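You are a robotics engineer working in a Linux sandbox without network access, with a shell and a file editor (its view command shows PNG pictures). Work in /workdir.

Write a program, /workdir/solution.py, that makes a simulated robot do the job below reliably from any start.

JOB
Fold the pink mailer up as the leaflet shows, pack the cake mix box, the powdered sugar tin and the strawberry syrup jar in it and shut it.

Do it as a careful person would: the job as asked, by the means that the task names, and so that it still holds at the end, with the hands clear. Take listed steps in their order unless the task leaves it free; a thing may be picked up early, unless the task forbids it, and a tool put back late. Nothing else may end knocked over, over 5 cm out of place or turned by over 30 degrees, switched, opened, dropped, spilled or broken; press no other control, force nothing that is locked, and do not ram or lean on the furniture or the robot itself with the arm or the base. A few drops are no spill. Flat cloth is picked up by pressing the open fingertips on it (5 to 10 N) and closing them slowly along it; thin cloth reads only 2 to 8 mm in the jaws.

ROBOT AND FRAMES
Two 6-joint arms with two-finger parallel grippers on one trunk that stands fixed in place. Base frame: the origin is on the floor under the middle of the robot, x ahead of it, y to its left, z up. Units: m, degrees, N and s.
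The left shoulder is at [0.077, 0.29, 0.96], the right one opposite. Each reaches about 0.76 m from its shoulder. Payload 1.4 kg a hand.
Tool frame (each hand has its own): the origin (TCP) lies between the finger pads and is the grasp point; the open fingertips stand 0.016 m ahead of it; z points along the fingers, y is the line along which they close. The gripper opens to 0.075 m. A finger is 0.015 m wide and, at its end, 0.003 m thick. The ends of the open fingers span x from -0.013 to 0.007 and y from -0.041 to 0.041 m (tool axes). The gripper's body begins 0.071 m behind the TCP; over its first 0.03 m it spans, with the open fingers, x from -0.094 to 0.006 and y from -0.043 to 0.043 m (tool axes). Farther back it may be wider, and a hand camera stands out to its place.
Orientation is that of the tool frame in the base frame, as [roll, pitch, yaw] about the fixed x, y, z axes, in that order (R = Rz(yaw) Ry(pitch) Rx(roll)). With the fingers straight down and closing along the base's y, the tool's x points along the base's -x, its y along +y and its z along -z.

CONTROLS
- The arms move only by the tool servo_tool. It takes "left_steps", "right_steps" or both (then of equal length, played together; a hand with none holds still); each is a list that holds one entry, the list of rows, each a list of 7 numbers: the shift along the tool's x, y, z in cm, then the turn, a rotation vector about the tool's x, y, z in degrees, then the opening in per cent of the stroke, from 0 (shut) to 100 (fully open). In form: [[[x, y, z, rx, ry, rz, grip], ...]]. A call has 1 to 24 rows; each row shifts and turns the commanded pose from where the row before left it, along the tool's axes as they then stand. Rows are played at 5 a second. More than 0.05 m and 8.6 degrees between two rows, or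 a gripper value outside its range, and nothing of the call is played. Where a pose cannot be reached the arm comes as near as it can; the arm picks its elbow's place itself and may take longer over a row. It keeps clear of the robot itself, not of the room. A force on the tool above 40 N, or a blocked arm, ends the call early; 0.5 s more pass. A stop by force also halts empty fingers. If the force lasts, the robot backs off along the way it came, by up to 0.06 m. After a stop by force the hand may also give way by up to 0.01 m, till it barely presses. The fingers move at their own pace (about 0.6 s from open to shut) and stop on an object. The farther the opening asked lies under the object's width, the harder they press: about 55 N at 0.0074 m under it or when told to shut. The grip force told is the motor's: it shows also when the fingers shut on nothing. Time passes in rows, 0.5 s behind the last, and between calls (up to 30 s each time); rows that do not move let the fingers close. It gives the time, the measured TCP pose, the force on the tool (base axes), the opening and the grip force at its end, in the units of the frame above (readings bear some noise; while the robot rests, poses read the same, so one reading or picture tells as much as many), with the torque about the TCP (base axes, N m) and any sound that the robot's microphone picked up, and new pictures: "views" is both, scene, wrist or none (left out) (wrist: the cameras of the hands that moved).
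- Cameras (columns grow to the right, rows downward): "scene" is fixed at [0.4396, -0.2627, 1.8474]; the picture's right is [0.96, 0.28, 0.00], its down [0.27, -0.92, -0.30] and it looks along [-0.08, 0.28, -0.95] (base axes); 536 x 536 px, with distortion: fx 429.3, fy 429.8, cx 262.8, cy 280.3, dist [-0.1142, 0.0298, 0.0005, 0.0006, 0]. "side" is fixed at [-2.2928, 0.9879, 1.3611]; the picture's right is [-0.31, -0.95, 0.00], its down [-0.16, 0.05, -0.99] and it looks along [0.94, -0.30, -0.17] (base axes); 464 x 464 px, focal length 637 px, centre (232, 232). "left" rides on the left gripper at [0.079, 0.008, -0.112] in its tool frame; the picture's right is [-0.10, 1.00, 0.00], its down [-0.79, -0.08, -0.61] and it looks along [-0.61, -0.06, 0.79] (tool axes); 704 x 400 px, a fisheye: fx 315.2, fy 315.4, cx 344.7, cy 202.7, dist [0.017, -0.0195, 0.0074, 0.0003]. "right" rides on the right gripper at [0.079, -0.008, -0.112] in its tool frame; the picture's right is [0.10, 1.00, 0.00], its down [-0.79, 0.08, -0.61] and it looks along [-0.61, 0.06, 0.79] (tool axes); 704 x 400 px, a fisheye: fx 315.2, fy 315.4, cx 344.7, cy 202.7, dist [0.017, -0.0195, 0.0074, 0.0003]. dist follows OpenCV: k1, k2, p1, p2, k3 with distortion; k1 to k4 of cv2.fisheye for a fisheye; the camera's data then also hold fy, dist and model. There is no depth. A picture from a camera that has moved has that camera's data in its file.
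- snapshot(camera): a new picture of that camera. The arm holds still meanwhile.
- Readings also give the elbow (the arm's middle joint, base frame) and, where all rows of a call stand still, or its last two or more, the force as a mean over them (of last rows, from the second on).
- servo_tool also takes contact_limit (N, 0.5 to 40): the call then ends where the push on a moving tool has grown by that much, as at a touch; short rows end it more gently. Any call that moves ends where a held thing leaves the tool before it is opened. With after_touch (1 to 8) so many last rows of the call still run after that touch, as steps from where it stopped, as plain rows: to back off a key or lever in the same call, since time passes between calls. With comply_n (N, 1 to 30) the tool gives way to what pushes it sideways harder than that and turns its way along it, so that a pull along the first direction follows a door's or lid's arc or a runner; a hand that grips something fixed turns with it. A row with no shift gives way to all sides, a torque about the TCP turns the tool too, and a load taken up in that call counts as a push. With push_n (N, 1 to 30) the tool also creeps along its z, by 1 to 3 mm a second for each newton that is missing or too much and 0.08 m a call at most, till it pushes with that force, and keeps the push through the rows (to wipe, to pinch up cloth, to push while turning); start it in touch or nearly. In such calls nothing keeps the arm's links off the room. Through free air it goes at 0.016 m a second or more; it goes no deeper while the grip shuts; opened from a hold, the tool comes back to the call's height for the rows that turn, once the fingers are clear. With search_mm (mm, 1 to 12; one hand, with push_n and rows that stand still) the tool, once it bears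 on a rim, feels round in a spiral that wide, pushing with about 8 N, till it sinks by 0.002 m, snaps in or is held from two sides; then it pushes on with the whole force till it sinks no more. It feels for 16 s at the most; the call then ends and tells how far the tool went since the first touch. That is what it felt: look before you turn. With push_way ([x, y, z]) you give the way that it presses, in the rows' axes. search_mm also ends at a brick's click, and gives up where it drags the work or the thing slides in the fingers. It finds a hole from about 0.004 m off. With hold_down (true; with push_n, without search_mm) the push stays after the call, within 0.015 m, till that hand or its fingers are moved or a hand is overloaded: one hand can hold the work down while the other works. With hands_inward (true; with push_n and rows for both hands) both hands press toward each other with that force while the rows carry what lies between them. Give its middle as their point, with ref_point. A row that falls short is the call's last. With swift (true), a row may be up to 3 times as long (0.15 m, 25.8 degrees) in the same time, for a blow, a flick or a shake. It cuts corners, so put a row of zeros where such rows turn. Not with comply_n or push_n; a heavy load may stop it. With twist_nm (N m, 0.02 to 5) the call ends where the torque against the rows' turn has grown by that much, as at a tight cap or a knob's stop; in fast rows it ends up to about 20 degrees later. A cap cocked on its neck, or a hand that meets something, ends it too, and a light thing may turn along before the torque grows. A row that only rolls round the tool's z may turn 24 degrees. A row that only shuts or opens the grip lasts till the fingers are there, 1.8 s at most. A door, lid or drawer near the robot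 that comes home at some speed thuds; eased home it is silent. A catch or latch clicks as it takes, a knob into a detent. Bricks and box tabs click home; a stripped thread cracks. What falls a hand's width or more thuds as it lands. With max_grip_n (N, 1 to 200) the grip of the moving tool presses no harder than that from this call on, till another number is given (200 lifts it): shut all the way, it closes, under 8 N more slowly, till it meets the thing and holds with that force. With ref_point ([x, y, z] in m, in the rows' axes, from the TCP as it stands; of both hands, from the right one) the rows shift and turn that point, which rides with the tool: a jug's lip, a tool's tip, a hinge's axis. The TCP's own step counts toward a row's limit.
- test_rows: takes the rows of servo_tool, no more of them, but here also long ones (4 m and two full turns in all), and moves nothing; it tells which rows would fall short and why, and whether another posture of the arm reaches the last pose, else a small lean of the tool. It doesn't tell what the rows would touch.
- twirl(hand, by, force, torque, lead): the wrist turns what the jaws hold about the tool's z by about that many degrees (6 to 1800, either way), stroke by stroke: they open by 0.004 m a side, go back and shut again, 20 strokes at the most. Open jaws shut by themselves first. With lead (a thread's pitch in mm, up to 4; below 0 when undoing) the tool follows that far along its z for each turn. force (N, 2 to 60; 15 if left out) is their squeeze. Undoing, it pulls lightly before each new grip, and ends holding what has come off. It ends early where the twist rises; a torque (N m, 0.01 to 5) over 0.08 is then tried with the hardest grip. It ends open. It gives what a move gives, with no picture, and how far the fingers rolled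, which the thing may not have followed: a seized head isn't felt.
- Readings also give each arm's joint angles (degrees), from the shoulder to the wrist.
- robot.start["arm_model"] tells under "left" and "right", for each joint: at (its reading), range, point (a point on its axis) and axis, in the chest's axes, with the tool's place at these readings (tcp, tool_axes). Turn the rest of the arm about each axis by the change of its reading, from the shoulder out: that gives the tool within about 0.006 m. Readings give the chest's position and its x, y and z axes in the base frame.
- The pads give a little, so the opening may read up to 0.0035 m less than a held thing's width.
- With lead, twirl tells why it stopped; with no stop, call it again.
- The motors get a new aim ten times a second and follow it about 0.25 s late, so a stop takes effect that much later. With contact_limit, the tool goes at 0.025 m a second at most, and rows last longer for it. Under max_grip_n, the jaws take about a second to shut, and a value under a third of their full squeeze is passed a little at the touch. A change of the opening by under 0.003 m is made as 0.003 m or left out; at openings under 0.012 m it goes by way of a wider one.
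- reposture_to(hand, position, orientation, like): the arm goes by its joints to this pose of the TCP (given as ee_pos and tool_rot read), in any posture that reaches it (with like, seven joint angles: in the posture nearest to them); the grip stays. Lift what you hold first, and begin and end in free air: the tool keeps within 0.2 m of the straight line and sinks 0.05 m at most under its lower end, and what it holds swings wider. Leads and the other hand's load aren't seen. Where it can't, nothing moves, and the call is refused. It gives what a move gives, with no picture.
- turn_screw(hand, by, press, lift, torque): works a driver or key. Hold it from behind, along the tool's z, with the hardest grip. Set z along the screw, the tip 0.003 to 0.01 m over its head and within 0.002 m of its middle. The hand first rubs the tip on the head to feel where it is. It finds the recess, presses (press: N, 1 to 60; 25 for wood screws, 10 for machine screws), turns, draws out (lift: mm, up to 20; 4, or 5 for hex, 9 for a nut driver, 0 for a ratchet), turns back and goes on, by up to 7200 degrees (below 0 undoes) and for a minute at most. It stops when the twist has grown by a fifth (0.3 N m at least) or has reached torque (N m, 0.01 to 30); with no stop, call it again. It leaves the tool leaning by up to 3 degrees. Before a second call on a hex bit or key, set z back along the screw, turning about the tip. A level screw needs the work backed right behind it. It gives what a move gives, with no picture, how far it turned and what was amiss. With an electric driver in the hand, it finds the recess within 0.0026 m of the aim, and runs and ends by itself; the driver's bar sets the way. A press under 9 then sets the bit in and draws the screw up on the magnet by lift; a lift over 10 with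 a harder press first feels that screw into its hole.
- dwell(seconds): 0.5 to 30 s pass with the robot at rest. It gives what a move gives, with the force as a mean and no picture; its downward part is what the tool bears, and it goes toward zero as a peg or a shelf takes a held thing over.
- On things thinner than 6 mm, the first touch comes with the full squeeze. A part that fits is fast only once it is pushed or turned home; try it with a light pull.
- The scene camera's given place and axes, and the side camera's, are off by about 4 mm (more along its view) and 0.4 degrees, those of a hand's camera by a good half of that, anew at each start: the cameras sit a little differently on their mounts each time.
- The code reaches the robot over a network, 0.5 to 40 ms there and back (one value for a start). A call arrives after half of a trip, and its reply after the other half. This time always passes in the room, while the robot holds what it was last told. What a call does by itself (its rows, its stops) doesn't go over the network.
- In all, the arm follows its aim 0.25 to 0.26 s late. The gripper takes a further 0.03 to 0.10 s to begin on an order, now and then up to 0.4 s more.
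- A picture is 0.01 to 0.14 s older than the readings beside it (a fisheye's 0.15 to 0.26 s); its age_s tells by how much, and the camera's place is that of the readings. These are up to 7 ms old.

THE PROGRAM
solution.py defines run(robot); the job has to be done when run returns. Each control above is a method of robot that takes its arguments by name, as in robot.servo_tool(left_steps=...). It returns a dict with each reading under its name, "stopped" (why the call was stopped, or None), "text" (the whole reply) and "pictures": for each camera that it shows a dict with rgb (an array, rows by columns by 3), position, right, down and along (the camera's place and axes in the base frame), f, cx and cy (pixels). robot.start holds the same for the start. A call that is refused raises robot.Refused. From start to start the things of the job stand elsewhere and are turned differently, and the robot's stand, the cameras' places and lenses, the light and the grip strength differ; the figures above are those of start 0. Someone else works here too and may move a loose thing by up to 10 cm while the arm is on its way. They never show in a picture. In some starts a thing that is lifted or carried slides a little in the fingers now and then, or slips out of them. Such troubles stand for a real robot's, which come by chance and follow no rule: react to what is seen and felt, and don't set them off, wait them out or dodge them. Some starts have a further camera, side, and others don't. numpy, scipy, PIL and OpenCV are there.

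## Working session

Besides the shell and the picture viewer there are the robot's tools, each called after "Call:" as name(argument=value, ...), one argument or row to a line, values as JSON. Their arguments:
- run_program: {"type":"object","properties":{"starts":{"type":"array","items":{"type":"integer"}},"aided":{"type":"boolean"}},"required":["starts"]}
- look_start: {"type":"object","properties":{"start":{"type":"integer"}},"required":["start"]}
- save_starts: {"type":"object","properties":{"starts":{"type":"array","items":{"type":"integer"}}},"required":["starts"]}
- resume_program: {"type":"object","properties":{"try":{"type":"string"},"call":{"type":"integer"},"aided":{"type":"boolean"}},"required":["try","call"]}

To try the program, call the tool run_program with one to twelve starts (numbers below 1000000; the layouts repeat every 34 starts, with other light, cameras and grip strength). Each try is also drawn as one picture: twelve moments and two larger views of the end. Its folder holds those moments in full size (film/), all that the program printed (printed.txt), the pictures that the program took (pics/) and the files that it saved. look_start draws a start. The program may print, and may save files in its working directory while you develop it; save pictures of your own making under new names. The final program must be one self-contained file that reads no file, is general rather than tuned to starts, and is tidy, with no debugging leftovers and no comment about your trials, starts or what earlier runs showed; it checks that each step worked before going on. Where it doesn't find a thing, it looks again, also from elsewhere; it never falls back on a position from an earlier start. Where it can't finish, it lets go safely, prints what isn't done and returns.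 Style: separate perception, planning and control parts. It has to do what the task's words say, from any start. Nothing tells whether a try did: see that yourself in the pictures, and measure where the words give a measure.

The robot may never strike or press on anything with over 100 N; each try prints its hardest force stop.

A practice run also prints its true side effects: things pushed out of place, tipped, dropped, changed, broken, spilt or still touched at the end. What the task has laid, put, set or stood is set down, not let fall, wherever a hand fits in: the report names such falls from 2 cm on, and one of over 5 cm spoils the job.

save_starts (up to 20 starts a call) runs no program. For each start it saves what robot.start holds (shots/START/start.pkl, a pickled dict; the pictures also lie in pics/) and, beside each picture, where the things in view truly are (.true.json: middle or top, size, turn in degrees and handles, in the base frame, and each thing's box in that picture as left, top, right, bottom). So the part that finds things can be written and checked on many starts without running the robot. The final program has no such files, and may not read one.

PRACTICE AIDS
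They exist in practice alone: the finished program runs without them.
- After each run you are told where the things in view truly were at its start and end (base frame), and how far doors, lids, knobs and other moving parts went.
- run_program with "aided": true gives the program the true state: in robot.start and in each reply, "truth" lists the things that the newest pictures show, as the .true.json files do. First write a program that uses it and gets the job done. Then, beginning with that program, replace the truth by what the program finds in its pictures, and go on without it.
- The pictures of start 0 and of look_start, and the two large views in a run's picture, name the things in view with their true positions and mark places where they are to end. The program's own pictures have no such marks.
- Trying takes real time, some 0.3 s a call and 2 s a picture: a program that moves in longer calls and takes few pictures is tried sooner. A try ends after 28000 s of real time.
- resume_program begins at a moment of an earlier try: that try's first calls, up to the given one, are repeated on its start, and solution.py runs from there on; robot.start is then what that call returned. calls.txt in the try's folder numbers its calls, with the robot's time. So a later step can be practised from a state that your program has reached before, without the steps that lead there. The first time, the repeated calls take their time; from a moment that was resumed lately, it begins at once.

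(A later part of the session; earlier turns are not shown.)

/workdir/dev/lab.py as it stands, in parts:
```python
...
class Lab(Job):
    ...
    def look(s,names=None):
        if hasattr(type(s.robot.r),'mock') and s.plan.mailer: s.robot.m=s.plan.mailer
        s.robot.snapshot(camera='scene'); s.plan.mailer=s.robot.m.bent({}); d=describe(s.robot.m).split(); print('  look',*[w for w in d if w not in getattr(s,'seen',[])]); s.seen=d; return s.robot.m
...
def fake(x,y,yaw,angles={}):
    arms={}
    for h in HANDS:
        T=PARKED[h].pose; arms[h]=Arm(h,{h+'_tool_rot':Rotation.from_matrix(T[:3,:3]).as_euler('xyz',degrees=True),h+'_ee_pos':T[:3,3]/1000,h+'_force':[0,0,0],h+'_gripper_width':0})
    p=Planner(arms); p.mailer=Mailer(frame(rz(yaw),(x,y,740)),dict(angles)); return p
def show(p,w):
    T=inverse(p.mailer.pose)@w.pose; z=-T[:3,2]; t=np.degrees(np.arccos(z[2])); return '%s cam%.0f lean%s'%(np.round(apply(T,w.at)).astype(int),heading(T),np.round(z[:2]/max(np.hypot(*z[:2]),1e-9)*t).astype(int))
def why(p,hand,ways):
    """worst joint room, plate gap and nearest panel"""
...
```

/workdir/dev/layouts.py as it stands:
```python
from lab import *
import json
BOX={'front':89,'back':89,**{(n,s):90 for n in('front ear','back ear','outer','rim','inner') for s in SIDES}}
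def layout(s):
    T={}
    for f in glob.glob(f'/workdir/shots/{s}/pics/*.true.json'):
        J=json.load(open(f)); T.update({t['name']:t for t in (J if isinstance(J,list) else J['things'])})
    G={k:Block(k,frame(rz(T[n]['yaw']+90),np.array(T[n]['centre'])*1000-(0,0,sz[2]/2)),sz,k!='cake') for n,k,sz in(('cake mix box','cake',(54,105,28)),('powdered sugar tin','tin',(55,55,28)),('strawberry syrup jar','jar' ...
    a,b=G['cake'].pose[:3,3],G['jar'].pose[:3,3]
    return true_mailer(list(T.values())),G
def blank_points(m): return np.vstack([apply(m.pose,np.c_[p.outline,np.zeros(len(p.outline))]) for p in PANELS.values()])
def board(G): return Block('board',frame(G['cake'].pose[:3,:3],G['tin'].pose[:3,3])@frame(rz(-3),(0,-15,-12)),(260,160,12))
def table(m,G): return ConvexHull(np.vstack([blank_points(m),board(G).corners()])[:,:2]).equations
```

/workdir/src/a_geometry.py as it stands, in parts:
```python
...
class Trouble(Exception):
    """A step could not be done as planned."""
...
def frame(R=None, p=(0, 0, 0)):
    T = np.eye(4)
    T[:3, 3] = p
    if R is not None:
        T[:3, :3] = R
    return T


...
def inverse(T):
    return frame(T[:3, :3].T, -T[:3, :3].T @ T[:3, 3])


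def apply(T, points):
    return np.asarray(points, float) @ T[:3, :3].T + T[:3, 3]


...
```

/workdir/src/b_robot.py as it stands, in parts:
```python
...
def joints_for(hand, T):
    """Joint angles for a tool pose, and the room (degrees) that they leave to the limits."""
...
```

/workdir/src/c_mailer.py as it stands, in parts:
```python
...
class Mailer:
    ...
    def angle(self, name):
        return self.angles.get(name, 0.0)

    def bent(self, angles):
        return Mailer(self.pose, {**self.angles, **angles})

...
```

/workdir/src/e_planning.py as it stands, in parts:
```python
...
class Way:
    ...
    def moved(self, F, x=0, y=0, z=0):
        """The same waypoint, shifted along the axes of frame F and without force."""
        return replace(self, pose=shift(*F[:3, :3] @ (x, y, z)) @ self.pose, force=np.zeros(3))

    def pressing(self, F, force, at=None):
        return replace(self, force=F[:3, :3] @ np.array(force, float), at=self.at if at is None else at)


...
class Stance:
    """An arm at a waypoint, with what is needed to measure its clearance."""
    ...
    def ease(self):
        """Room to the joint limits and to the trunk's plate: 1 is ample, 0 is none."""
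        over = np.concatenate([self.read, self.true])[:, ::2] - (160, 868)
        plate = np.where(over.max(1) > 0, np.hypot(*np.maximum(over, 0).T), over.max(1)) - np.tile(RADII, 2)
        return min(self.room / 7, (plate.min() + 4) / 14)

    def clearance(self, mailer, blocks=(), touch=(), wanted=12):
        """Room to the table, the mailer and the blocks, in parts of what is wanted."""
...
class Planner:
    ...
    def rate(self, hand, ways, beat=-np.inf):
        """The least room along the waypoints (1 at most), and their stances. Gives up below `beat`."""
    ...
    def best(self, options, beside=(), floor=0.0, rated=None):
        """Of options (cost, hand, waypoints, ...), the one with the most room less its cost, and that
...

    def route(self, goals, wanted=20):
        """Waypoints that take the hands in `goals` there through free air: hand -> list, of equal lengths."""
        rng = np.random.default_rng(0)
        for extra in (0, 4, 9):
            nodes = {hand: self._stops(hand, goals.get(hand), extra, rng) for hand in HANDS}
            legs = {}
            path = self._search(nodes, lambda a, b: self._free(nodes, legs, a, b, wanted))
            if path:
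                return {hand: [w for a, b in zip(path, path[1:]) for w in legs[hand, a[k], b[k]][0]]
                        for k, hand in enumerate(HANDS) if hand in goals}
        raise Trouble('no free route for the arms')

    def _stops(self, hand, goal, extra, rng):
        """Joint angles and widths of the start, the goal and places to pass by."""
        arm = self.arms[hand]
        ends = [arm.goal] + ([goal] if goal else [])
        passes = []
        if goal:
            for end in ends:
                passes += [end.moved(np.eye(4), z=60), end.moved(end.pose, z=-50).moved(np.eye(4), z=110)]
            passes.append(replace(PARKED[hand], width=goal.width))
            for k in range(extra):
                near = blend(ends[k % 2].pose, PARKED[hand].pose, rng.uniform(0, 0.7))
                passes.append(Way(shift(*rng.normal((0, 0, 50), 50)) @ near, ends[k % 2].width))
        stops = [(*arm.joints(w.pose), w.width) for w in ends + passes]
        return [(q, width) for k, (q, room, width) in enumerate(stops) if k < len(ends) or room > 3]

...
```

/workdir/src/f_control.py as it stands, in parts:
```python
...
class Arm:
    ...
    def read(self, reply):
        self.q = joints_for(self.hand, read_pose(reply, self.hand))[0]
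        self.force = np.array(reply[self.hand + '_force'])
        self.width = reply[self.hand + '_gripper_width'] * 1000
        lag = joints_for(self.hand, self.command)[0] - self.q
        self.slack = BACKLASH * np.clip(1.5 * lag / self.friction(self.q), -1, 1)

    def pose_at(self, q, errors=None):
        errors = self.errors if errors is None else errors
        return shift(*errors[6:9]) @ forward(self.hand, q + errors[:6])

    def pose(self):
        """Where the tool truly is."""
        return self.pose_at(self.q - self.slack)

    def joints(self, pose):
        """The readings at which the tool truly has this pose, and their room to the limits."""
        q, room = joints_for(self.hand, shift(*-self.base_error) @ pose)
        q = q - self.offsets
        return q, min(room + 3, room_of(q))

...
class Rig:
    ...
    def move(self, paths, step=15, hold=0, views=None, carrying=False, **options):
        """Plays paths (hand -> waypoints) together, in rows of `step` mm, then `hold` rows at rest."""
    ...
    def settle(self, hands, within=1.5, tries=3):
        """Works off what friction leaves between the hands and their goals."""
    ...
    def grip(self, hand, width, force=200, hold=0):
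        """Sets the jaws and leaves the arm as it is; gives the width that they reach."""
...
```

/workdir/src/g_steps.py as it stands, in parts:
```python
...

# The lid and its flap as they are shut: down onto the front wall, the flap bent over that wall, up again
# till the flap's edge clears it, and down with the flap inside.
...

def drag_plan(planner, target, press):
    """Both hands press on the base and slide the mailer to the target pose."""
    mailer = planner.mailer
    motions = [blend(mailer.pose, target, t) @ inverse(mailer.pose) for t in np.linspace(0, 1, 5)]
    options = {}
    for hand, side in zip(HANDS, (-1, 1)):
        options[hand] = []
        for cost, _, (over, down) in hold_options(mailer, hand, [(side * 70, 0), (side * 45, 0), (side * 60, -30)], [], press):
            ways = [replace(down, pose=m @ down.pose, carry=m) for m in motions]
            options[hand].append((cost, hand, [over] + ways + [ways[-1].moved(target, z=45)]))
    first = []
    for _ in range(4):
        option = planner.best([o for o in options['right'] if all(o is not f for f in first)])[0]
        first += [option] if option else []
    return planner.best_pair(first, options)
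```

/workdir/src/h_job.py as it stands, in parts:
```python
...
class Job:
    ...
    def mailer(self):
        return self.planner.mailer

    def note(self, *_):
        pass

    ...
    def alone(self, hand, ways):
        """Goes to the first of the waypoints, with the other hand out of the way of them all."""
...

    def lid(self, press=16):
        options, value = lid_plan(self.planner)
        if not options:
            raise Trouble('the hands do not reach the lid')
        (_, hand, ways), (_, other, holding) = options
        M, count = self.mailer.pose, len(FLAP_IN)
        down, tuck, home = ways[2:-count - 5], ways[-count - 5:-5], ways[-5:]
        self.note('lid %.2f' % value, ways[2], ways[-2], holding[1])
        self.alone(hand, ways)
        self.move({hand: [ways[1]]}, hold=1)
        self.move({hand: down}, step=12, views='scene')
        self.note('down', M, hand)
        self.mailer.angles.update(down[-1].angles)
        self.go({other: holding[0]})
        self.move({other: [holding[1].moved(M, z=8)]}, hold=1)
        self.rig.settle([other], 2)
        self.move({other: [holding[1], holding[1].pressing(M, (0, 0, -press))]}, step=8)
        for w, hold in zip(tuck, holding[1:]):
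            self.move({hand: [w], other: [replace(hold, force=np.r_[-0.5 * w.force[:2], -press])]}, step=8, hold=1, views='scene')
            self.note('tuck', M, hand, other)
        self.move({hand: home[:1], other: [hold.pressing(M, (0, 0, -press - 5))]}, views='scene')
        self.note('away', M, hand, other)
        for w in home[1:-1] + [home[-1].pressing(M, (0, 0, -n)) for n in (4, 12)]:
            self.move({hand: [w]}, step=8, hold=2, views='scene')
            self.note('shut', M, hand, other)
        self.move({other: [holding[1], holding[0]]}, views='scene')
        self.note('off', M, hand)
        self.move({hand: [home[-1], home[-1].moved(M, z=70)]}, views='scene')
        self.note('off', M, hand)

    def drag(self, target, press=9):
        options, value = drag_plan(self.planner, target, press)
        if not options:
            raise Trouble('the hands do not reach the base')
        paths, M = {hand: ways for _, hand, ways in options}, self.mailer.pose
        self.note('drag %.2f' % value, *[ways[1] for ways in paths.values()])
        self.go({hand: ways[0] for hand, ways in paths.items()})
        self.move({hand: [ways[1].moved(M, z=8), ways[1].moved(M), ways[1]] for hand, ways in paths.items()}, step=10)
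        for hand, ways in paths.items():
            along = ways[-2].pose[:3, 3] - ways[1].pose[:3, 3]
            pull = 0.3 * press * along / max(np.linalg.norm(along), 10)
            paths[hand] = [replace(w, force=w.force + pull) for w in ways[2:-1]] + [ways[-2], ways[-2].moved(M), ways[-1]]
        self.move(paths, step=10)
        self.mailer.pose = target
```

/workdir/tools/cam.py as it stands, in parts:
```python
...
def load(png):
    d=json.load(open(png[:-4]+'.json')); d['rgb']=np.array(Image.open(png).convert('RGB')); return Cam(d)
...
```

Call:
resume_program(
  try="056_start16",
  call=389,
  aided=true,
)

```text
start 16: the program ran to its end; ended at 675 s after 28 calls; force stops 0; side effects: none; picture: runs/057_start16/film.png
truly, at the start (base frame, m): pink mailer middle [0.349, 0.125, 0.741], turned -63.0 degrees; cake mix box middle [0.541, -0.138, 0.766], turned 56.0 degrees; pink mailer inside top [0.353, 0.127, 0.743], turned -63.0 degrees; powdered sugar tin middle [0.604, -0.204, 0.766], turned 41.0 degrees; strawberry syrup jar middle [0.688, -0.231, 0.773], turned 53.0 degrees; pink mailer front wall middle [0.258, 0.078, 0.741], turned to 0.0 degrees (shut 90.0, open 0.0); pink mailer left outer wall middle [0.283, 0.254, 0.741], turned to 0.0 degrees (shut 90.0, open 0.0); pink mailer left front ear middle [0.197, 0.199, 0.741], turned to -0.0 degrees (shut 90.0, open 0.0); pink mailer back wall middle [0.441, 0.172, 0.741], turned to -0.0 degrees (shut 90.0, open 0.0); pink mailer right front ear middle [0.321, -0.042, 0.741], turned to -0.0 degrees (shut 90.0, open 0.0); pink mailer right outer wall middle [0.416, -0.004, 0.741], turned to 0.0 degrees (shut 90.0, open 0.0); pink mailer left wall top middle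 [0.265, 0.289, 0.741], turned to 0.0 degrees (shut 90.0, open 0.0); pink mailer left back ear middle [0.378, 0.292, 0.741], turned to 0.0 degrees (shut 90.0, open 0.0); pink mailer right wall top middle [0.434, -0.039, 0.741], turned to 0.0 degrees (shut 90.0, open 0.0); pink mailer right back ear middle [0.502, 0.052, 0.741], turned to 0.0 degrees (shut 90.0, open 0.0); pink mailer left inner wall middle [0.247, 0.324, 0.741], turned to 0.0 degrees (shut 90.0, open 0.0)
truly, at the end (base frame, m): pink mailer middle [0.395, 0.104, 0.741], turned -83.0 degrees; cake mix box middle [0.397, 0.131, 0.757], turned 8.0 degrees; pink mailer inside top [0.399, 0.105, 0.743], turned -83.0 degrees; powdered sugar tin middle [0.407, 0.061, 0.757], turned 108.0 degrees; strawberry syrup jar middle [0.359, 0.053, 0.764], turned 88.0 degrees; pink mailer tuck flap middle [0.32, 0.095, 0.894], turned to 14.3 degrees (shut 90.0, open 0.0); pink mailer lid middle [0.405, 0.105, 0.849], turned to 56.5 degrees (shut 90.0, open 0.0); pink mailer right lid wing middle [0.402, 0.007, 0.827], turned to 88.7 degrees (shut 90.0, open 0.0); pink mailer left lid wing middle [0.378, 0.199, 0.827], turned to 90.8 degrees (shut 90.0, open 0.0); pink mailer back wall middle [0.46, 0.112, 0.778], turned to 91.0 degrees (shut 90.0, open 0.0); pink mailer right wall top middle [0.408, 0.0, 0.815], turned to 90.1 degrees (shut 90.0, open 0.0); pink mailer left wall top middle [0.382, 0.208, 0.815], turned to 88.7 degrees (shut 90.0, open 0.0); pink mailer left inner wall middle [0.382, 0.205, 0.779], turned to 90.7 degrees (shut 90.0, open 0.0); pink mailer front wall middle [0.329, 0.096, 0.778], turned to 90.8 degrees (shut 90.0, open 0.0); pink mailer right inner wall middle [0.407, 0.003, 0.778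], turned to 89.3 degrees (shut 90.0, open 0.0); pink mailer left outer wall middle [0.381, 0.212, 0.778], turned to 89.6 degrees (shut 90.0, open 0.0)
truly, parts that move: pink mailer front wall turns from 90 (shut) to 0 (open) degrees: 0 at the start, 0 to 91.1 on the way, 90.8 at the end; pink mailer left outer wall turns from 90 (shut) to 0 (open) degrees: 0 at the start, 0 to 89.6 on the way, 89.6 at the end; pink mailer left front ear turns from 90 (shut) to 0 (open) degrees: -0 at the start, -0 to 89.6 on the way, 89.6 at the end; pink mailer back wall turns from 90 (shut) to 0 (open) degrees: -0 at the start, -0 to 91.1 on the way, 91 at the end; pink mailer right front ear turns from 90 (shut) to 0 (open) degrees: -0 at the start, -0 to -0 on the way, -0 at the end; pink mailer right outer wall turns from 90 (shut) to 0 (open) degrees: 0 at the start, 0 to 89.6 on the way, 89.6 at the end; pink mailer left wall top turns from 90 (shut) to 0 (open) degrees: 0 at the start, 0 to 88.8 on the way, 88.7 at the end; pink mailer left back ear turns from 90 (shut) to 0 (open) degrees: 0 at the start, 0 to 89.6 on the way, 89.6 at the end
```

```bash
cd /workdir; tools/log
```

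```text
resume 622.3 /st_622.2.pkl
  look M(403,105,-88.2) fr=90 l.ou=90 l.frea=90 ba=89 r.frea=90 r.ou=90 l.ri=89 l.baea=90 r.ri=90 r.baea=90 l.in=91 r.in=89 l.wi=91 r.wi=89
lid 0.66 [ 45  95 259] cam-96 lean[ 15 -40] || [ 45 -36 113] cam-4 lean[ 15 -10] || [-30  57  78] cam-90 lean[-25   0]
640.5 down  R(42,-107,82) e(-3,4,2) F(0,1,1) w0.0 | M(401,104,-89.4) ba=91 li=87 fl=2
648.9 tuck  R(42,-109,62) e(-3,-2,3) F(-1,-1,8) w0.0 L(-30,56,73) e(0,-1,-5) F(-1,3,17) w0.0 | M(401,104,-89.3) li=88 fl=23
650.0 tuck  R(43,-102,52) e(-2,-2,3) F(4,-5,6) w0.0 L(-30,56,73) e(0,-1,-5) F(0,2,16) w0.0 | fr=91 li=87 fl=40
651.2 tuck  R(44,-101,51) e(-1,-10,1) F(0,-8,4) w0.0 L(-31,55,73) e(-1,-2,-6) F(1,2,13) w0.0 | fl=42
652.5 tuck  R(54,-66,76) e(9,17,3) F(0,-2,-1) w0.0 L(-31,56,74) e(-1,-1,-6) F(1,3,8) w0.0 | M(405,103,-87.0) li=88 fl=20
654.1 tuck  R(45,-35,109) e(0,36,7) F(0,1,-1) w0.0 L(-36,43,75) e(-6,-14,-8) F(1,1,7) w0.0 | M(395,104,-82.9) li=84 fl=19
655.2 tuck  R(50,-23,122) e(5,37,8) F(0,1,-1) w0.0 L(-37,44,75) e(-7,-13,-9) F(1,2,8) w0.0 | M(395,104,-82.8)
656.6 tuck  R(43,-17,124) e(-2,34,14) F(-1,1,0) w0.0 L(-37,44,75) e(-7,-13,-9) F(0,2,8) w0.0 | 
657.7 tuck  R(39,-22,112) e(-6,32,17) F(-2,2,-1) w0.0 L(-37,45,74) e(-7,-12,-8) F(1,2,9) w0.0 | 
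658.9 tuck  R(42,-26,98) e(-3,31,17) F(0,1,1) w0.0 L(-38,45,74) e(-8,-12,-8) F(0,1,11) w0.0 | M(395,104,-83.1) li=85
660.0 away  R(48,-77,107) e(3,2,0) F(-2,1,-1) w0.0 L(-37,45,73) e(-7,-12,-8) F(0,-2,16) w0.0 | M(395,104,-82.9) li=86
662.6 shut  R(46,-58,153) e(1,-2,-1) F(2,-2,-1) w0.0 L(-37,45,73) e(-7,-12,-8) F(0,-1,16) w0.0 | 
664.5 shut  R(48,-23,141) e(3,-3,-1) F(2,-2,-1) w0.0 L(-37,45,73) e(-7,-12,-8) F(1,-1,17) w0.0 | M(395,104,-82.8)
666.5 shut  R(45,-37,109) e(0,-1,-3) F(-2,2,0) w0.0 L(-37,45,73) e(-7,-12,-8) F(-1,-2,17) w0.0 | 
668.4 shut  R(53,-50,77) e(8,-7,-3) F(0,0,6) w0.0 L(-37,45,73) e(-7,-12,-9) F(0,-2,17) w0.0 | M(395,104,-83.1) li=88 fl=18
670.0 shut  R(52,-52,75) e(7,-9,-5) F(0,0,16) w0.0 L(-37,45,72) e(-7,-12,-9) F(-1,-2,16) w0.0 | fl=14
672.5 off  R(52,-52,75) e(7,-9,-5) F(0,-1,16) w0.0 | 
674.9 off  R(45,-41,149) e(0,2,-1) F(0,0,-1) w0.0 | li=56
  look M(395,104,-82.9)
```

```bash
cd /workdir
python3 - <<'E'
s=open('src/g_steps.py').read()
a=s.index('# The lid and its flap as'); b=s.index('def drag_plan')
s=s[:a]+'''def twist_options(mailer):
    """Jaws that take the flap by its edge and turn it forward, while the lid stays where it is."""
    M, options = mailer.pose, []
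    for (hand, side), along, skew, last, lid in product(zip(HANDS, (-1, 1)), (20, 50), (30, 40, 50), (100, 85), (5, 12)):
        def holding(angles, width=CARD):
            F = mailer.bent(angles).frames()['flap'] @ frame(rx(-90), (side * along, 336, CARD / 2))
            return way(F, (0, 0, -22), 90 - 90 * side, (side * skew, 0), width, angles=angles, touch=('flap',), room=8)

        start = holding({'lid': mailer.angle('lid'), 'flap': mailer.angle('flap')}, 44)
        turned = [holding({'lid': lid, 'flap': a}).pressing(M, (0, 1, -4)) for a in np.linspace(12, last, 6)]
        back = holding({'lid': mailer.angle('lid'), 'flap': 0.56 * (last - 12)}, 44)
        ways = [start.moved(start.pose, z=-40), start] + turned + [back, back.moved(back.pose, z=-45)]
        options.append((0.003 * skew + 0.012 * (100 - last) + 0.01 * lid + 0.002 * along, hand, ways))
    return options


def over_lid(mailer, along, skew, lid, flap, radius, lean, slack):
    """Jaws across the crease between lid and flap: one tip on the flap, the other `slack` off the lid."""
    angles = {'lid': lid, 'flap': flap}
    frames, F = mailer.bent(angles).frames(), mailer.pose @ frame(rx(lean))
    point = apply(frames['flap'], (along, 269.5 + radius, 0))
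    width = apply(inverse(frames['lid']), point)[2] / -(frames['lid'][:3, 2] @ F[:3, 1]) + slack
    camera = 90 - 90 * np.sign(skew)
    return way(F, apply(inverse(F), point), camera, (skew, 0), width, -int(cos(camera)), angles=angles, touch=('lid', 'flap'), room=5)


def lid_options(mailer):
    """The jaws fold the flap flat against the lid, bring the lid down with it, let it spring out a
    little and lead it in behind the front wall."""
    M, first, options = mailer.pose, mailer.angle('flap'), []
    for (hand, side), along, skew in product(zip(HANDS, (-1, 1)), (10, 30), (22, 30, 38)):
        def at(lid, flap, radius, lean, slack, skew=skew):
            return over_lid(mailer, side * along, side * skew, lid, flap, radius, lean, slack)

        fold = [at(0, first - 12, 45, 0, 14)]
        for a, slack, force in [(first, 12, (0, -1)), (75, 11, (1, -4)), (95, 10, (2, -6)), (115, 8, (2, -6)), (135, 6, (1, -5)), (152, 4, (0, -4)), (165, 3, (0, -3))]:
            fold.append(at(0, a, 45, 0, slack).pressing(M, (0, *force)))
        swing = [at(a, 178, 45, a, 0, skew * (1 - a / 70)).pressing(M @ frame(rx(a)), (0, -2 * (a > 0), -4)) for a in (0, 12, 28, 44)]
        tuck = [at(*state, 0, 8).pressing(M @ frame(rx(state[0])), (0, -1.5, -1.5))
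                for state in [(44, 150, 42, 44), (45, 130, 38, 44), (47, 117, 36, 45), (57, 117, 36, 47), (67, 115, 36, 47)]]
        home = []
        for lid, lean, width, press in [(69, 25, 45, 2), (76, 12, 55, 2.5), (90, 5, 55, 3)]:
            angles, F = {'lid': lid, 'flap': 180 - lid}, M @ frame(rx(lean))
            point = apply(inverse(F) @ mailer.bent(angles).frames()['lid'], (side * along, 254, 0))
            home.append(way(F, point, 90 - 90 * side, (side * 8, 0), width, side, angles=angles, touch=('lid', 'flap'), room=5).pressing(M, (0, 0, -press)))
        ways = [fold[0].moved(fold[0].pose, z=-40)] + fold + swing + tuck + home + [home[-1].moved(M, z=70)]
        options.append((0.004 * skew + 0.002 * along, hand, ways))
    return options


'''+s[b:]
open('src/g_steps.py','w').write(s)
s=open('src/h_job.py').read()
a=s.index('    def lid(self'); b=s.index('    def drag(self')
s=s[:a]+'''    def twist_flap(self):
        option, value = self.planner.best(twist_options(self.mailer))
        if not option:
            raise Trouble('no hand reaches the flap')
        (_, hand, ways), M = option, self.mailer.pose
        self.note('twist %.2f' % value, ways[1], ways[-3])
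        self.alone(hand, ways)
        self.move({hand: [ways[1]]}, hold=1)
        self.rig.settle([hand], 2)
        self.rig.grip(hand, 0)
        for part in (ways[2:5], ways[5:-2]):
            self.move({hand: part}, step=15, hold=2, views='scene')
            self.note('twist', M, hand)
        self.move({hand: [w.moved(M) for w in ways[-4:-5:-1]] + [ways[-2]]}, step=20)
        self.rig.grip(hand, ways[-2].width)
        self.move({hand: ways[-1:]}, step=20)
        self.mailer.angles.update(ways[-1].angles)

    def lid(self):
        option, value = self.planner.best(lid_options(self.mailer))
        if not option:
            raise Trouble('no hand reaches the lid')
        (_, hand, ways), M = option, self.mailer.pose
        fold, swing, tuck, home = ways[1:9], ways[9:13], ways[13:18], ways[18:21]
        self.note('lid %.2f' % value, ways[1], ways[-2])
        self.alone(hand, ways)
        for k in range(0, 8, 2):
            self.move({hand: fold[k:k + 2]}, step=10, views='scene')
            self.note('fold', M, hand)
        self.rig.grip(hand, 0, 25, hold=2)
        for part in (swing[:2], swing[2:]):
            self.move({hand: part}, step=12, views='scene')
            self.note('swing', M, hand)
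        self.rig.grip(hand, 14)
        for part in [tuck[:3]] + [[w] for w in tuck[3:] + home + [home[-1].pressing(M, (0, 0, -15))]]:
            self.move({hand: part}, step=8, hold=1, views='scene')
            self.note('tuck', M, hand)
        self.move({hand: [home[-1].moved(M), ways[-1]]}, views='scene')
        self.note('off', M, hand)

'''+s[b:]
open('src/h_job.py','w').write(s)
E
cat > /tmp/u.py <<'E'
import sys; sys.path.insert(0,'/workdir/dev')
from layouts import *
p=fake(403,105,-88,{**BOX,('wing',1):91,('wing',-1):91}); mailer=p.mailer
for o in twist_options(mailer)[::4]: print(o[1],show(p,o[2][1]),'%.2f'%p.rate(o[1],o[2])[0],why(p,o[1],o[2])[:130])
mailer.angles['flap']=50
for o in lid_options(mailer)[:3]+lid_options(mailer)[6:9]: print(o[1],show(p,o[2][1]),'%.2f'%p.rate(o[1],o[2])[0],why(p,o[1],o[2])[:200])
print([round(w.width) for w in o[2]])
E
python3 /tmp/u.py
```

```text
left [-20  71 249] cam-179 lean[-30   1] -6.87 0[j3=95/r-7 ] 1[j3=83/r5 ] 6[j3=-91/r-3 ] 7[j3=-136/r-48 ]
left [-20  71 249] cam-179 lean[-40   1] -6.84 0[j3=87/r1 ] 6[j3=-93/r-5 ] 7[j3=-136/r-48 ]
left [-20  71 249] cam-179 lean[-50   1] -6.40 0[j3=82/r6 ] 6[j3=-93/r-5 ] 7[j3=-133/r-45 ]
left [-50  71 249] cam-179 lean[-30   1] -7.67 0[j3=96/r-8 ] 1[j3=84/r4 ] 6[j3=-94/r-6 ] 7[j3=-142/r-54 ]
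left [-50  71 249] cam-179 lean[-40   1] -7.54 0[j3=91/r-3 ] 6[j3=-95/r-7 ] 7[j3=-141/r-53 11l.wi:[3,-26,-38]]
left [-50  71 249] cam-179 lean[-50   1] -6.96 0[j3=88/r0 ] 6[j3=-94/r-6 ] 7[j3=-137/r-49 2l.wi:[3,-26,-38]]
right [ 20  71 249] cam-1 lean[30  1] -7.06 0[j3=92/r-49 ] 1[j3=88/r-41 ] 7[j3=-101/r-13 ]
right [ 20  71 249] cam-1 lean[40  1] -2.92 0[j3=86/r-20 ] 1[j3=81/r-15 ] 7[j3=-102/r-14 ]
right [ 20  71 249] cam-1 lean[50  1] -1.81 7[j3=-101/r-13 ]
right [ 50  71 249] cam-1 lean[30  1] -5.50 0[j3=94/r-39 ] 1[j3=90/r-29 ] 7[j3=-106/r-18 ]
right [ 50  71 249] cam-1 lean[40  1] -2.59 0[j3=89/r-11 ] 1[j3=84/r-11 ] 7[j3=-106/r-18 11r.wi:[3,26,-38]]
right [ 50  71 249] cam-1 lean[50  1] -2.44 7[j3=-105/r-17 2r.wi:[3,26,-38]]
left [-10  44 241] cam180 lean[-22   0] 0.30 0[j3=86/r2 ] 16[ 7fr:[3,-20,16]] 17[ 6fr:[3,-18,16]]
left [-10  44 241] cam180 lean[-30   0] 1.00 16[ 7fr:[3,-20,16]] 17[ 6fr:[3,-18,16]]
left [-10  44 241] cam180 lean[-38   0] 1.00 8[ 12fl:[5,27,-62]] 9[ 10fl:[5,0,-62]] 16[ 7fr:[3,-20,16]] 17[ 6fr:[3,-18,16]]
right [ 10  44 241] cam-0 lean[22  0] -5.83 0[j3=95/r-41 ] 1[j3=91/r-30 ] 2[j3=91/r-22 ] 3[j3=89/r-11 ] 4[j3=88/r-11 ] 5[j3=81/r-2 ] 6[j3=85/r-11 ] 7[j3=84/r-11 ] 8[j3=83/r-14 ] 9[j3=83/r-25 ] 16[ 7fr:[3,20,16]] 17[ 6fr:[3,18,16]] 21[j3=85/r-5 
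right [ 10  44 241] cam-0 lean[30  0] -2.34 0[j3=91/r-16 ] 1[j3=86/r-11 ] 2[j3=86/r-11 ] 8[j3=70/r4 ] 9[j3=78/r-11 ] 16[ 7fr:[3,20,16]] 17[ 6fr:[3,18,16]] 21[j3=85/r-5 ]
right [ 10  44 241] cam-0 lean[38  0] -0.67 0[j3=77/r7 ] 8[ 12fl:[5,-27,-62]] 9[ 10fl:[5,0,-62]] 16[ 7fr:[3,20,16]] 17[ 6fr:[3,18,16]] 21[j3=85/r-5 ]
[42, 42, 47, 56, 56, 51, 40, 28, 18, 5, 5, 5, 5, 24, 32, 34, 35, 37, 45, 55, 55, 55]
```

```bash
cd /workdir; python3 - <<'E'
s=open('src/g_steps.py').read()
s=s.replace("(30, 40, 50), (100, 85), (5, 12)):","(32, 42, 50), (90, 80, 70, 62), (4,)):").replace("0.012 * (100 - last) + 0.01 * lid","0.012 * (90 - last)")
s=s.replace("""        for a, slack, force in [(first, 12, (0, -1)), (75, 11, (1, -4)), (95, 10, (2, -6)), (115, 8, (2, -6)), (135, 6, (1, -5)), (152, 4, (0, -4)), (165, 3, (0, -3))]:
            fold.append(at(0, a, 45, 0, slack).pressing(M, (0, *force)))""",
"""        for a, slack, force in [(first, 12, (-.5, -1.5)), (70, 11, (0, -5)), (92, 10, (1, -6)), (115, 8, (1.5, -6)), (135, 6, (1, -5)), (152, 4, (0, -4)), (165, 3, (0, -3))]:
            fold.append(at(np.interp(a, [70, 115], [5, 0]), a, 45, 0, slack).pressing(M, (0, *force)))""")
s=s.replace("fold = [at(0, first - 12, 45, 0, 14)]","fold = [at(0, first - 10, 45, 0, 18)]")
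s=s.replace("ways = [fold[0].moved(fold[0].pose, z=-40)] + fold","ways = [fold[0].moved(fold[0].pose, z=-35)] + fold").replace("(10, 30), (22, 30, 38))","(10, 30), (26, 33, 40))")
open('src/g_steps.py','w').write(s)
E
cat > solution.py <<'E'
import sys; sys.path.insert(0,'/workdir/dev')
from layouts import *
@guarded
def run(robot):
    j=Lab(robot,'056'); j.planner.blocks=[]
    j.twist_flap(); j.look()
    j.lid(); j.look()
E
python3 tools/dry.py 622.2
```

```text
resume 622.2 /st_622.2.pkl
  look M(403,105,-88.2) fr=90 l.ou=90 l.frea=90 ba=89 r.frea=90 r.ou=90 l.ri=89 l.baea=90 r.ri=90 r.baea=90 l.in=91 r.in=89 l.wi=91 r.wi=89
twist 0.63 [ 50  75 249] cam-3 lean[50  2] || [ 50  16 210] cam50 lean[ 66 -55]
  look fl=38
lid 0.85 [-10  50 245] cam180 lean[-33   0] || [-10 -47  78] cam179 lean[-8 -5]
Traceback (most recent call last):
  File "/workdir/dev/lab.py", line 97, in run
    try: f(robot)
         ~^^^^^^^
  File "/workdir/solution.py", line 7, in run
    j.lid(); j.look()
    ~~~~~^^
  File "/workdir/src/h_job.py", line 312, in lid
    self.alone(hand, ways)
    ~~~~~~~~~~^^^^^^^^^^^^
  File "/workdir/src/h_job.py", line 27, in alone
    self.go(goals)
    ~~~~~~~^^^^^^^
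  File "/workdir/src/h_job.py", line 18, in go
    self.move(self.planner.route(goals), step=40, **options)
              ~~~~~~~~~~~~~~~~~~^^^^^^^
  File "/workdir/src/e_planning.py", line 168, in route
    raise Trouble('no free route for the arms')
lab.Trouble: no free route for the arms

t 641.1000000000001
```

```bash
cd /workdir; cat > /tmp/u.py <<'E'
import sys; sys.path.insert(0,'/workdir/dev')
from layouts import *
p=fake(403,105,-88,{**BOX,('wing',1):91,('wing',-1):91}); mailer=p.mailer
o=p.best(twist_options(mailer))[0]; p.arms['right'].goal=o[2][-1]; mailer.angles['flap']=38
l=p.best(lid_options(mailer))[0]
print(np.degrees(p.arms['right'].joints(o[2][-1].pose)[0]))
for g in ({'right':PARKED['right']},{'left':l[2][0]},{'right':PARKED['right'],'left':l[2][0]}):
    try: print(list(g),len(list(p.route(g).values())[0]))
    except Trouble: print(list(g),'none')
st=Stance(p.arms['left'],l[2][0]); print(st.ease(),st.clearance(mailer,[],(),20),why(p,'left',[replace(l[2][0],touch=())]))
E
python3 /tmp/u.py
```

```text
[ 39.5   9.2  17.8   6.5  21.8 -58.4]
['right'] none
['left'] none
['right', 'left'] none
1.2406291325380863 0.9976765503119441 0[ 10fl:[3,19,16]]
```

```bash
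cd /workdir; cat >> /tmp/u.py <<'E'
for hand,goal in(('right',PARKED['right']),('left',l[2][0])):
  arm=p.arms[hand]; st=p._stops(hand,goal,0,None); print(len(st))
  for a,b in [(0,k) for k in range(1,len(st))]+[(k,1) for k in range(2,len(st))]:
    (qa,wa),(qb,wb)=st[a],st[b]
    S=[Stance(arm,Way(arm.pose_at(qa+(qb-qa)*t),wa+(wb-wa)*t)) for t in np.linspace(0,1,13)]
    print(a,b,np.array([min(s.ease()*2,s.clearance(mailer,[],(),20)) for s in S]))
E
python3 /tmp/u.py | tail -24
```

```text
[ 39.5   9.2  17.8   6.5  21.8 -58.4]
['right'] none
['left'] none
['right', 'left'] none
1.2406291325380863 0.9976765503119441 0[ 10fl:[3,19,16]]
5
0 1 [ 1.   0.7  2.7  4.8  6.1  7.5  9.2 10.5  9.5  7.7  6.   4.3  2.5]
0 2 [1.  0.8 0.8 0.8 0.8 1.  1.1 1.3 1.5 1.7 2.  2.2 2.4]
0 3 [1.  0.8 0.9 1.3 1.8 2.3 2.9 3.4 4.  4.6 5.1 5.7 6.3]
0 4 [ 1.   0.7  2.7  4.8  6.1  7.5  9.2 10.5  9.5  7.7  6.   4.3  2.5]
2 1 [2.4 2.  3.3 5.2 6.9 7.8 9.3 9.6 8.2 6.8 5.3 3.9 2.5]
3 1 [6.3 6.  6.2 6.8 8.4 9.4 8.4 7.4 6.5 5.5 4.5 3.5 2.5]
4 1 [2.5 2.5 2.5 2.5 2.5 2.5 2.5 2.5 2.5 2.5 2.5 2.5 2.5]
3
0 1 [2.5 2.5 2.5 2.5 2.5 2.5 2.5 2.5 2.5 1.9 0.8 0.7 1. ]
0 2 [2.5 2.5 2.5 2.5 2.5 2.5 2.5 2.5 2.5 2.5 2.5 2.5 2.5]
2 1 [2.5 2.5 2.5 2.5 2.5 2.5 2.5 2.5 2.5 1.9 0.8 0.8 1. ]
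```

```bash
cd /workdir; python3 - <<'E'
s=open('src/e_planning.py').read()
s=s.replace("def route(self, goals, wanted=20):","def route(self, goals):").replace("for extra in (0, 4, 9):","for extra, wanted in ((0, 20), (3, 14), (6, 10), (10, 6)):")
s=s.replace("passes += [end.moved(np.eye(4), z=60), end","passes += [end.moved(np.eye(4), z=60), end.moved(end.pose, z=-60), end")
open('src/e_planning.py','w').write(s)
E
python3 tools/dry.py 622.2
```

```text
resume 622.2 /st_622.2.pkl
  look M(403,105,-88.2) fr=90 l.ou=90 l.frea=90 ba=89 r.frea=90 r.ou=90 l.ri=89 l.baea=90 r.ri=90 r.baea=90 l.in=91 r.in=89 l.wi=91 r.wi=89
twist 0.63 [ 50  75 249] cam-3 lean[50  2] || [ 50  16 210] cam50 lean[ 66 -55]
  look fl=38
lid 0.85 [-10  50 245] cam180 lean[-33   0] || [-10 -47  78] cam179 lean[-8 -5]
  look
t 673.3000000000002
```

Call:
resume_program(
  try="056_start16",
  call=389,
  aided=true,
)

```text
start 16: the program ran to its end; ended at 683 s after 33 calls; force stops 0; side effects: kit box flap is still touched; picture: runs/058_start16/film.png
truly, at the start (base frame, m): pink mailer middle [0.349, 0.125, 0.741], turned -63.0 degrees; cake mix box middle [0.541, -0.138, 0.766], turned 56.0 degrees; pink mailer inside top [0.353, 0.127, 0.743], turned -63.0 degrees; powdered sugar tin middle [0.604, -0.204, 0.766], turned 41.0 degrees; strawberry syrup jar middle [0.688, -0.231, 0.773], turned 53.0 degrees; pink mailer front wall middle [0.258, 0.078, 0.741], turned to 0.0 degrees (shut 90.0, open 0.0); pink mailer left outer wall middle [0.283, 0.254, 0.741], turned to 0.0 degrees (shut 90.0, open 0.0); pink mailer left front ear middle [0.197, 0.199, 0.741], turned to -0.0 degrees (shut 90.0, open 0.0); pink mailer back wall middle [0.441, 0.172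, 0.741], turned to -0.0 degrees (shut 90.0, open 0.0); pink mailer right front ear middle [0.321, -0.042, 0.741], turned to -0.0 degrees (shut 90.0, open 0.0); pink mailer right outer wall middle [0.416, -0.004, 0.741], turned to 0.0 degrees (shut 90.0, open 0.0); pink mailer left wall top middle [0.265, 0.289, 0.741], turned to 0.0 degrees (shut 90.0, open 0.0); pink mailer left back ear middle [0.378, 0.292, 0.741], turned to 0.0 degrees (shut 90.0, open 0.0); pink mailer right wall top middle [0.434, -0.039, 0.741], turned to 0.0 degrees (shut 90.0, open 0.0); pink mailer right back ear middle [0.502, 0.052, 0.741], turned to 0.0 degrees (shut 90.0, open 0.0); pink mailer left inner wall middle [0.247, 0.324, 0.741], turned to 0.0 degrees (shut 90.0, open 0.0)
truly, at the end (base frame, m): pink mailer middle [0.407, 0.108, 0.741], turned -88.0 degrees; cake mix box middle [0.412, 0.135, 0.757], turned 3.0 degrees; pink mailer inside top [0.411, 0.108, 0.743], turned -88.0 degrees; powdered sugar tin middle [0.435, 0.066, 0.757], turned 101.0 degrees; strawberry syrup jar middle [0.383, 0.063, 0.764], turned 84.0 degrees; pink mailer tuck flap middle [0.454, 0.11, 0.964], turned to 55.7 degrees (shut 90.0, open 0.0); pink mailer lid middle [0.477, 0.11, 0.879], turned to -2.0 degrees (shut 90.0, open 0.0); pink mailer left lid wing middle [0.447, 0.206, 0.881], turned to 90.9 degrees (shut 90.0, open 0.0); pink mailer left wall top middle [0.404, 0.213, 0.815], turned to 88.7 degrees (shut 90.0, open 0.0); pink mailer front wall middle [0.34, 0.106, 0.778], turned to 89.4 degrees (shut 90.0, open 0.0); pink mailer right lid wing middle [0.453, 0.012, 0.881], turned to 88.6 degrees (shut 90.0, open 0.0); pink mailer left inner wall middle [0.404, 0.209, 0.779], turned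 to 90.8 degrees (shut 90.0, open 0.0); pink mailer left front ear middle [0.367, 0.212, 0.777], turned to 89.6 degrees (shut 90.0, open 0.0); pink mailer right wall top middle [0.411, 0.003, 0.815], turned to 90.1 degrees (shut 90.0, open 0.0); pink mailer left outer wall middle [0.403, 0.217, 0.778], turned to 89.6 degrees (shut 90.0, open 0.0); pink mailer back wall middle [0.474, 0.11, 0.778], turned to 89.4 degrees (shut 90.0, open 0.0)
truly, parts that move: pink mailer front wall turns from 90 (shut) to 0 (open) degrees: 0 at the start, 0 to 89.7 on the way, 89.4 at the end; pink mailer left outer wall turns from 90 (shut) to 0 (open) degrees: 0 at the start, 0 to 89.6 on the way, 89.6 at the end; pink mailer left front ear turns from 90 (shut) to 0 (open) degrees: -0 at the start, -0 to 89.6 on the way, 89.6 at the end; pink mailer back wall turns from 90 (shut) to 0 (open) degrees: -0 at the start, -0 to 91 on the way, 89.4 at the end; pink mailer right front ear turns from 90 (shut) to 0 (open) degrees: -0 at the start, -0 to 89.6 on the way, 89.6 at the end; pink mailer right outer wall turns from 90 (shut) to 0 (open) degrees: 0 at the start, 0 to 89.6 on the way, 89.6 at the end; pink mailer left wall top turns from 90 (shut) to 0 (open) degrees: 0 at the start, 0 to 88.8 on the way, 88.7 at the end; pink mailer left back ear turns from 90 (shut) to 0 (open) degrees: 0 at the start, 0 to 0 on the way, 0 at the end
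```

```bash
cd /workdir; tools/log
```

```text
resume 622.3 /st_622.2.pkl
  look M(403,105,-88.2) fr=90 l.ou=90 l.frea=90 ba=89 r.frea=90 r.ou=90 l.ri=89 l.baea=90 r.ri=90 r.baea=90 l.in=91 r.in=89 l.wi=91 r.wi=89
twist 0.63 [ 50  75 249] cam-3 lean[50  2] || [ 50  16 210] cam50 lean[ 66 -55]
639.2 twist  R(50,23,237) e(0,-7,0) F(0,0,5) w2.0 | M(402,105,-88.0) ba=90 li=6 fl=33
642.1 twist  R(51,17,209) e(1,1,-1) F(1,-1,5) w2.0 | M(403,105,-87.8) li=2 fl=80
  look M(406,108,-87.8) fl=35
lid 0.85 [-10  51 246] cam180 lean[-33   0] || [-10 -48  77] cam179 lean[-8 -5]
656.0 fold  L(-14,28,238) e(-4,-1,-1) F(-1,3,1) w39.2 | M(406,108,-87.7) li=5 fl=39
657.6 fold  L(-15,12,205) e(-5,-5,2) F(0,0,7) w55.2 | ba=91 li=11 fl=79
658.9 fold  L(-14,26,168) e(-4,-9,-6) F(0,-3,3) w40.8 | li=3 fl=140
660.3 fold  L(-14,39,158) e(-4,-16,-4) F(-1,-4,2) w17.2 | ba=89 fl=150
663.8 swing  L(-18,18,138) e(-8,-29,-19) F(0,1,2) w0.0 | M(406,108,-87.9) li=-2 fl=128
666.3 swing  L(-17,-9,115) e(-7,-15,-19) F(1,0,1) w0.0 | M(407,108,-88.0) fl=83
669.6 tuck  L(-13,-44,122) e(-3,-5,-8) F(1,2,0) w34.0 | 
671.0 tuck  L(-13,-52,105) e(-3,-5,-6) F(0,1,2) w34.0 | M(407,108,-87.9)
672.3 tuck  L(-12,-55,86) e(-2,-2,-4) F(0,1,2) w36.8 | M(407,108,-88.0)
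675.0 tuck  L(-12,-45,114) e(-2,-6,-3) F(-1,-1,0) w46.0 | 
677.0 tuck  L(-14,-51,100) e(-4,-7,-4) F(-1,-2,0) w55.2 | 
678.6 tuck  L(-11,-55,72) e(-1,-7,-4) F(-1,-3,0) w55.2 | 
680.1 tuck  L(-15,-57,63) e(-5,-10,-14) F(1,1,2) w54.8 | M(407,108,-88.1) fr=89
682.7 off  L(-9,-48,144) e(1,0,-2) F(1,0,-2) w55.2 | li=-2 fl=56
  look
```

```bash
cd /workdir; sed -i 's/width, -int(cos(camera)), angles/width, int(cos(camera)), angles/; s/(side \* 8, 0), width, side, angles/(side * 8, 0), width, -side, angles/' src/g_steps.py; cat > solution.py <<'E'
import sys; sys.path.insert(0,'/workdir/dev')
from layouts import *
@guarded
def run(robot):
    j=Lab(robot,'058'); j.planner.blocks=[]
    j.lid(); j.look()
E
grep -n snapshot runs/058*/calls.txt | tail -3; python3 tools/dry.py 646.5
```

```text
390:390 622.3 s snapshot
403:403 646.6 s snapshot
422:422 682.7 s snapshot
resume 646.5 /st_646.5.pkl
  look M(406,108,-87.8) fr=90 l.ou=90 l.frea=90 ba=90 r.frea=90 r.ou=90 l.ri=89 l.baea=90 r.ri=90 r.baea=90 l.in=91 r.in=89 l.wi=91 r.wi=89 fl=35
lid 0.60 [-10  51 246] cam180 lean[-40   0] || [-10 -48  77] cam179 lean[-8 -5]
  look
t 677.7
```

Call:
resume_program(
  try="058_start16",
  call=403,
  aided=true,
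)

```text
start 16: the program ran to its end; ended at 670 s after 11 calls; force stops 0; side effects: kit box lid is still touched; kit box flap is still touched; picture: runs/059_start16/film.png
truly, at the start (base frame, m): pink mailer middle [0.349, 0.125, 0.741], turned -63.0 degrees; cake mix box middle [0.541, -0.138, 0.766], turned 56.0 degrees; pink mailer inside top [0.353, 0.127, 0.743], turned -63.0 degrees; powdered sugar tin middle [0.604, -0.204, 0.766], turned 41.0 degrees; strawberry syrup jar middle [0.688, -0.231, 0.773], turned 53.0 degrees; pink mailer front wall middle [0.258, 0.078, 0.741], turned to 0.0 degrees (shut 90.0, open 0.0); pink mailer left outer wall middle [0.283, 0.254, 0.741], turned to 0.0 degrees (shut 90.0, open 0.0); pink mailer left front ear middle [0.197, 0.199, 0.741], turned to -0.0 degrees (shut 90.0, open 0.0); pink mailer back wall middle [0.441, 0.172, 0.741], turned to -0.0 degrees (shut 90.0, open 0.0); pink mailer right front ear middle [0.321, -0.042, 0.741], turned to -0.0 degrees (shut 90.0, open 0.0); pink mailer right outer wall middle [0.416, -0.004, 0.741], turned to 0.0 degrees (shut 90.0, open 0.0); pink mailer left wall top middle [0.265, 0.289, 0.741], turned to 0.0 degrees (shut 90.0, open 0.0); pink mailer left back ear middle [0.378, 0.292, 0.741], turned to 0.0 degrees (shut 90.0, open 0.0); pink mailer right wall top middle [0.434, -0.039, 0.741], turned to 0.0 degrees (shut 90.0, open 0.0); pink mailer right back ear middle [0.502, 0.052, 0.741], turned to 0.0 degrees (shut 90.0, open 0.0); pink mailer left inner wall middle [0.247, 0.324, 0.741], turned to 0.0 degrees (shut 90.0, open 0.0)
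truly, at the end (base frame, m): pink mailer middle [0.404, 0.107, 0.741], turned -87.0 degrees; cake mix box middle [0.409, 0.134, 0.757], turned 4.0 degrees; pink mailer inside top [0.408, 0.107, 0.743], turned -87.0 degrees; powdered sugar tin middle [0.433, 0.066, 0.757], turned 102.0 degrees; strawberry syrup jar middle [0.381, 0.061, 0.764], turned 85.0 degrees; pink mailer tuck flap middle [0.399, 0.107, 0.882], turned to 168.2 degrees (shut 90.0, open 0.0); pink mailer lid middle [0.426, 0.108, 0.863], turned to 40.8 degrees (shut 90.0, open 0.0); pink mailer left lid wing middle [0.399, 0.203, 0.845], turned to 90.9 degrees (shut 90.0, open 0.0); pink mailer left wall top middle [0.398, 0.212, 0.815], turned to 88.7 degrees (shut 90.0, open 0.0); pink mailer front wall middle [0.337, 0.103, 0.778], turned to 89.7 degrees (shut 90.0, open 0.0); pink mailer right lid wing middle [0.41, 0.009, 0.845], turned to 88.6 degrees (shut 90.0, open 0.0); pink mailer back wall middle [0.47, 0.111, 0.778], turned to 91.1 degrees (shut 90.0, open 0.0); pink mailer left inner wall middle [0.398, 0.208, 0.779], turned to 90.7 degrees (shut 90.0, open 0.0); pink mailer left outer wall middle [0.398, 0.215, 0.778], turned to 89.6 degrees (shut 90.0, open 0.0); pink mailer left front ear middle [0.361, 0.21, 0.777], turned to 89.6 degrees (shut 90.0, open 0.0); pink mailer right wall top middle [0.41, 0.002, 0.815], turned to 90.1 degrees (shut 90.0, open 0.0)
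truly, parts that move: pink mailer front wall turns from 90 (shut) to 0 (open) degrees: 0 at the start, 0 to 89.7 on the way, 89.7 at the end; pink mailer left outer wall turns from 90 (shut) to 0 (open) degrees: 0 at the start, 0 to 89.6 on the way, 89.6 at the end; pink mailer left front ear turns from 90 (shut) to 0 (open) degrees: -0 at the start, -0 to 89.6 on the way, 89.6 at the end; pink mailer back wall turns from 90 (shut) to 0 (open) degrees: -0 at the start, -0 to 91.1 on the way, 91.1 at the end; pink mailer right front ear turns from 90 (shut) to 0 (open) degrees: -0 at the start, -0 to 89.6 on the way, 89.6 at the end; pink mailer right outer wall turns from 90 (shut) to 0 (open) degrees: 0 at the start, 0 to 89.6 on the way, 89.6 at the end; pink mailer left wall top turns from 90 (shut) to 0 (open) degrees: 0 at the start, 0 to 88.8 on the way, 88.7 at the end; pink mailer left back ear turns from 90 (shut) to 0 (open) degrees: 0 at the start, 0 to 0 on the way, 0 at the end
```

```bash
cd /workdir; tools/log
```

```text
resume 646.6 /st_646.5.pkl
  look M(406,108,-87.8) fr=90 l.ou=90 l.frea=90 ba=90 r.frea=90 r.ou=90 l.ri=89 l.baea=90 r.ri=90 r.baea=90 l.in=91 r.in=89 l.wi=91 r.wi=89 fl=35
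lid 0.60 [-10  51 246] cam180 lean[-40   0] || [-10 -48  77] cam179 lean[-8 -5]
657.0 fold  L(-13,29,238) e(-3,-1,-2) F(0,3,1) w39.2 | M(406,108,-87.7) ba=91 li=6 fl=41
658.4 fold  L(-17,11,203) e(-7,-6,0) F(-2,-1,8) w55.6 | li=14 fl=80
659.8 fold  L(-15,31,170) e(-5,-4,-4) F(0,-1,4) w40.0 | ba=90 li=3 fl=139
661.3 fold  L(-15,52,161) e(-5,-2,-1) F(-1,-3,3) w17.6 | fl=163
664.6 swing  L(-13,42,157) e(-3,-5,0) F(-1,3,4) w8.4 | M(406,107,-87.7) ba=91 li=12 fl=172
667.3 swing  L(-12,2,131) e(-2,-4,-3) F(-1,-2,4) w8.4 | M(404,107,-86.7) li=43
!! 669.8 None [" as the arm can: row 1 (row 1: the arm can't take that pose from this posture; short by 0.0 m and 3.0 degrees)"]
 line 186, in grip
    self.move({hand: [arm.goal]}, hold=hold, max_grip_n=force)
    ~~~~~~~~~^^^^^^^^^^^^^^^^^^^^^^^^^^^^^^^^^^^^^^^^^^^^^^^^^
  File "/workdir/src/f_control.py", line 141, in move
    self._take(self.robot.servo_tool(**{hand + '_steps': [r] for hand, r in rows.items()}, **options), paths)
    ~~~~~~~~~~^^^^^^^^^^^^^^^^^^^^^^^^^^^^^^^^^^^^^^^^^^^^^^^^^^^^^^^^^^^^^^^^^^^^^^^^^^^^^^^^^^^^^^^^^^^^^^^
  File "/workdir/dev/lab.py", line 42, in _take
    try: Rig._take(s,reply,hands)
         ~~~~~~~~~^^^^^^^^^^^^^^^
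  File "/workdir/src/f_control.py", line 169, in _take
    raise Stopped(reply['stopped'] or 'a pose could not be reached')
lab.Stopped: a pose could not be reached
```

```bash
cd /workdir; cat > /tmp/u.py <<'E'
import sys; sys.path.insert(0,'/workdir/dev')
from layouts import *
for f in sorted(glob.glob('/workdir/runs/059*/st_*.pkl'))[-4:]:
    arms=pickle.load(open(f,'rb'))[0]; a=arms['left']; print(f[-10:],np.degrees(a.q),np.degrees(joints_for('left',a.command)[0]),a.pose()[:3,3])
st=pickle.load(open('/workdir/shots/16/start.pkl','rb'))
print([ (j['range'],j['at']) for j in (st['arm_model']['left']['joints'] if isinstance(st['arm_model']['left'],dict) else st['arm_model']['left'])])
print(np.degrees(LOW),np.degrees(HIGH))
E
python3 /tmp/u.py
```

```text
_663.0.pkl [-12.4  29.8  -5.4  53.9 -37.7  71.2] [-12.2  31.7  -5.5  52.6 -37.4  71.5] [469.  138.  911.2]
_664.6.pkl [-17.6  17.4  13.1  37.3 -27.9  67.6] [-18.6  17.7  14.6  38.7 -25.9  66.3] [447.  133.9 909. ]
_667.3.pkl [-38.2   2.7  49.3  -5.1  12.1  59.6] [-39.    5.   51.2  -6.3  13.5  59.2] [398.5 126.5 883.9]
_669.8.pkl [-38.1   2.6  49.4  -5.6  12.5  59.7] [-38.1   2.6  49.4  -5.6  12.5  59.7] [399.8 126.7 885.2]Traceback (most recent call last):
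  File "/tmp/u.py", line 6, in <module>
    print([ (j['range'],j['at']) for j in (st['arm_model']['left']['joints'] if isinstance(st['arm_model']['left'],dict) else st['arm_model']['left'])])
                                           ~~~~~~~~~~~~~~~~~~~~~~~^^^^^^^^^^
KeyError: 'joints'
```

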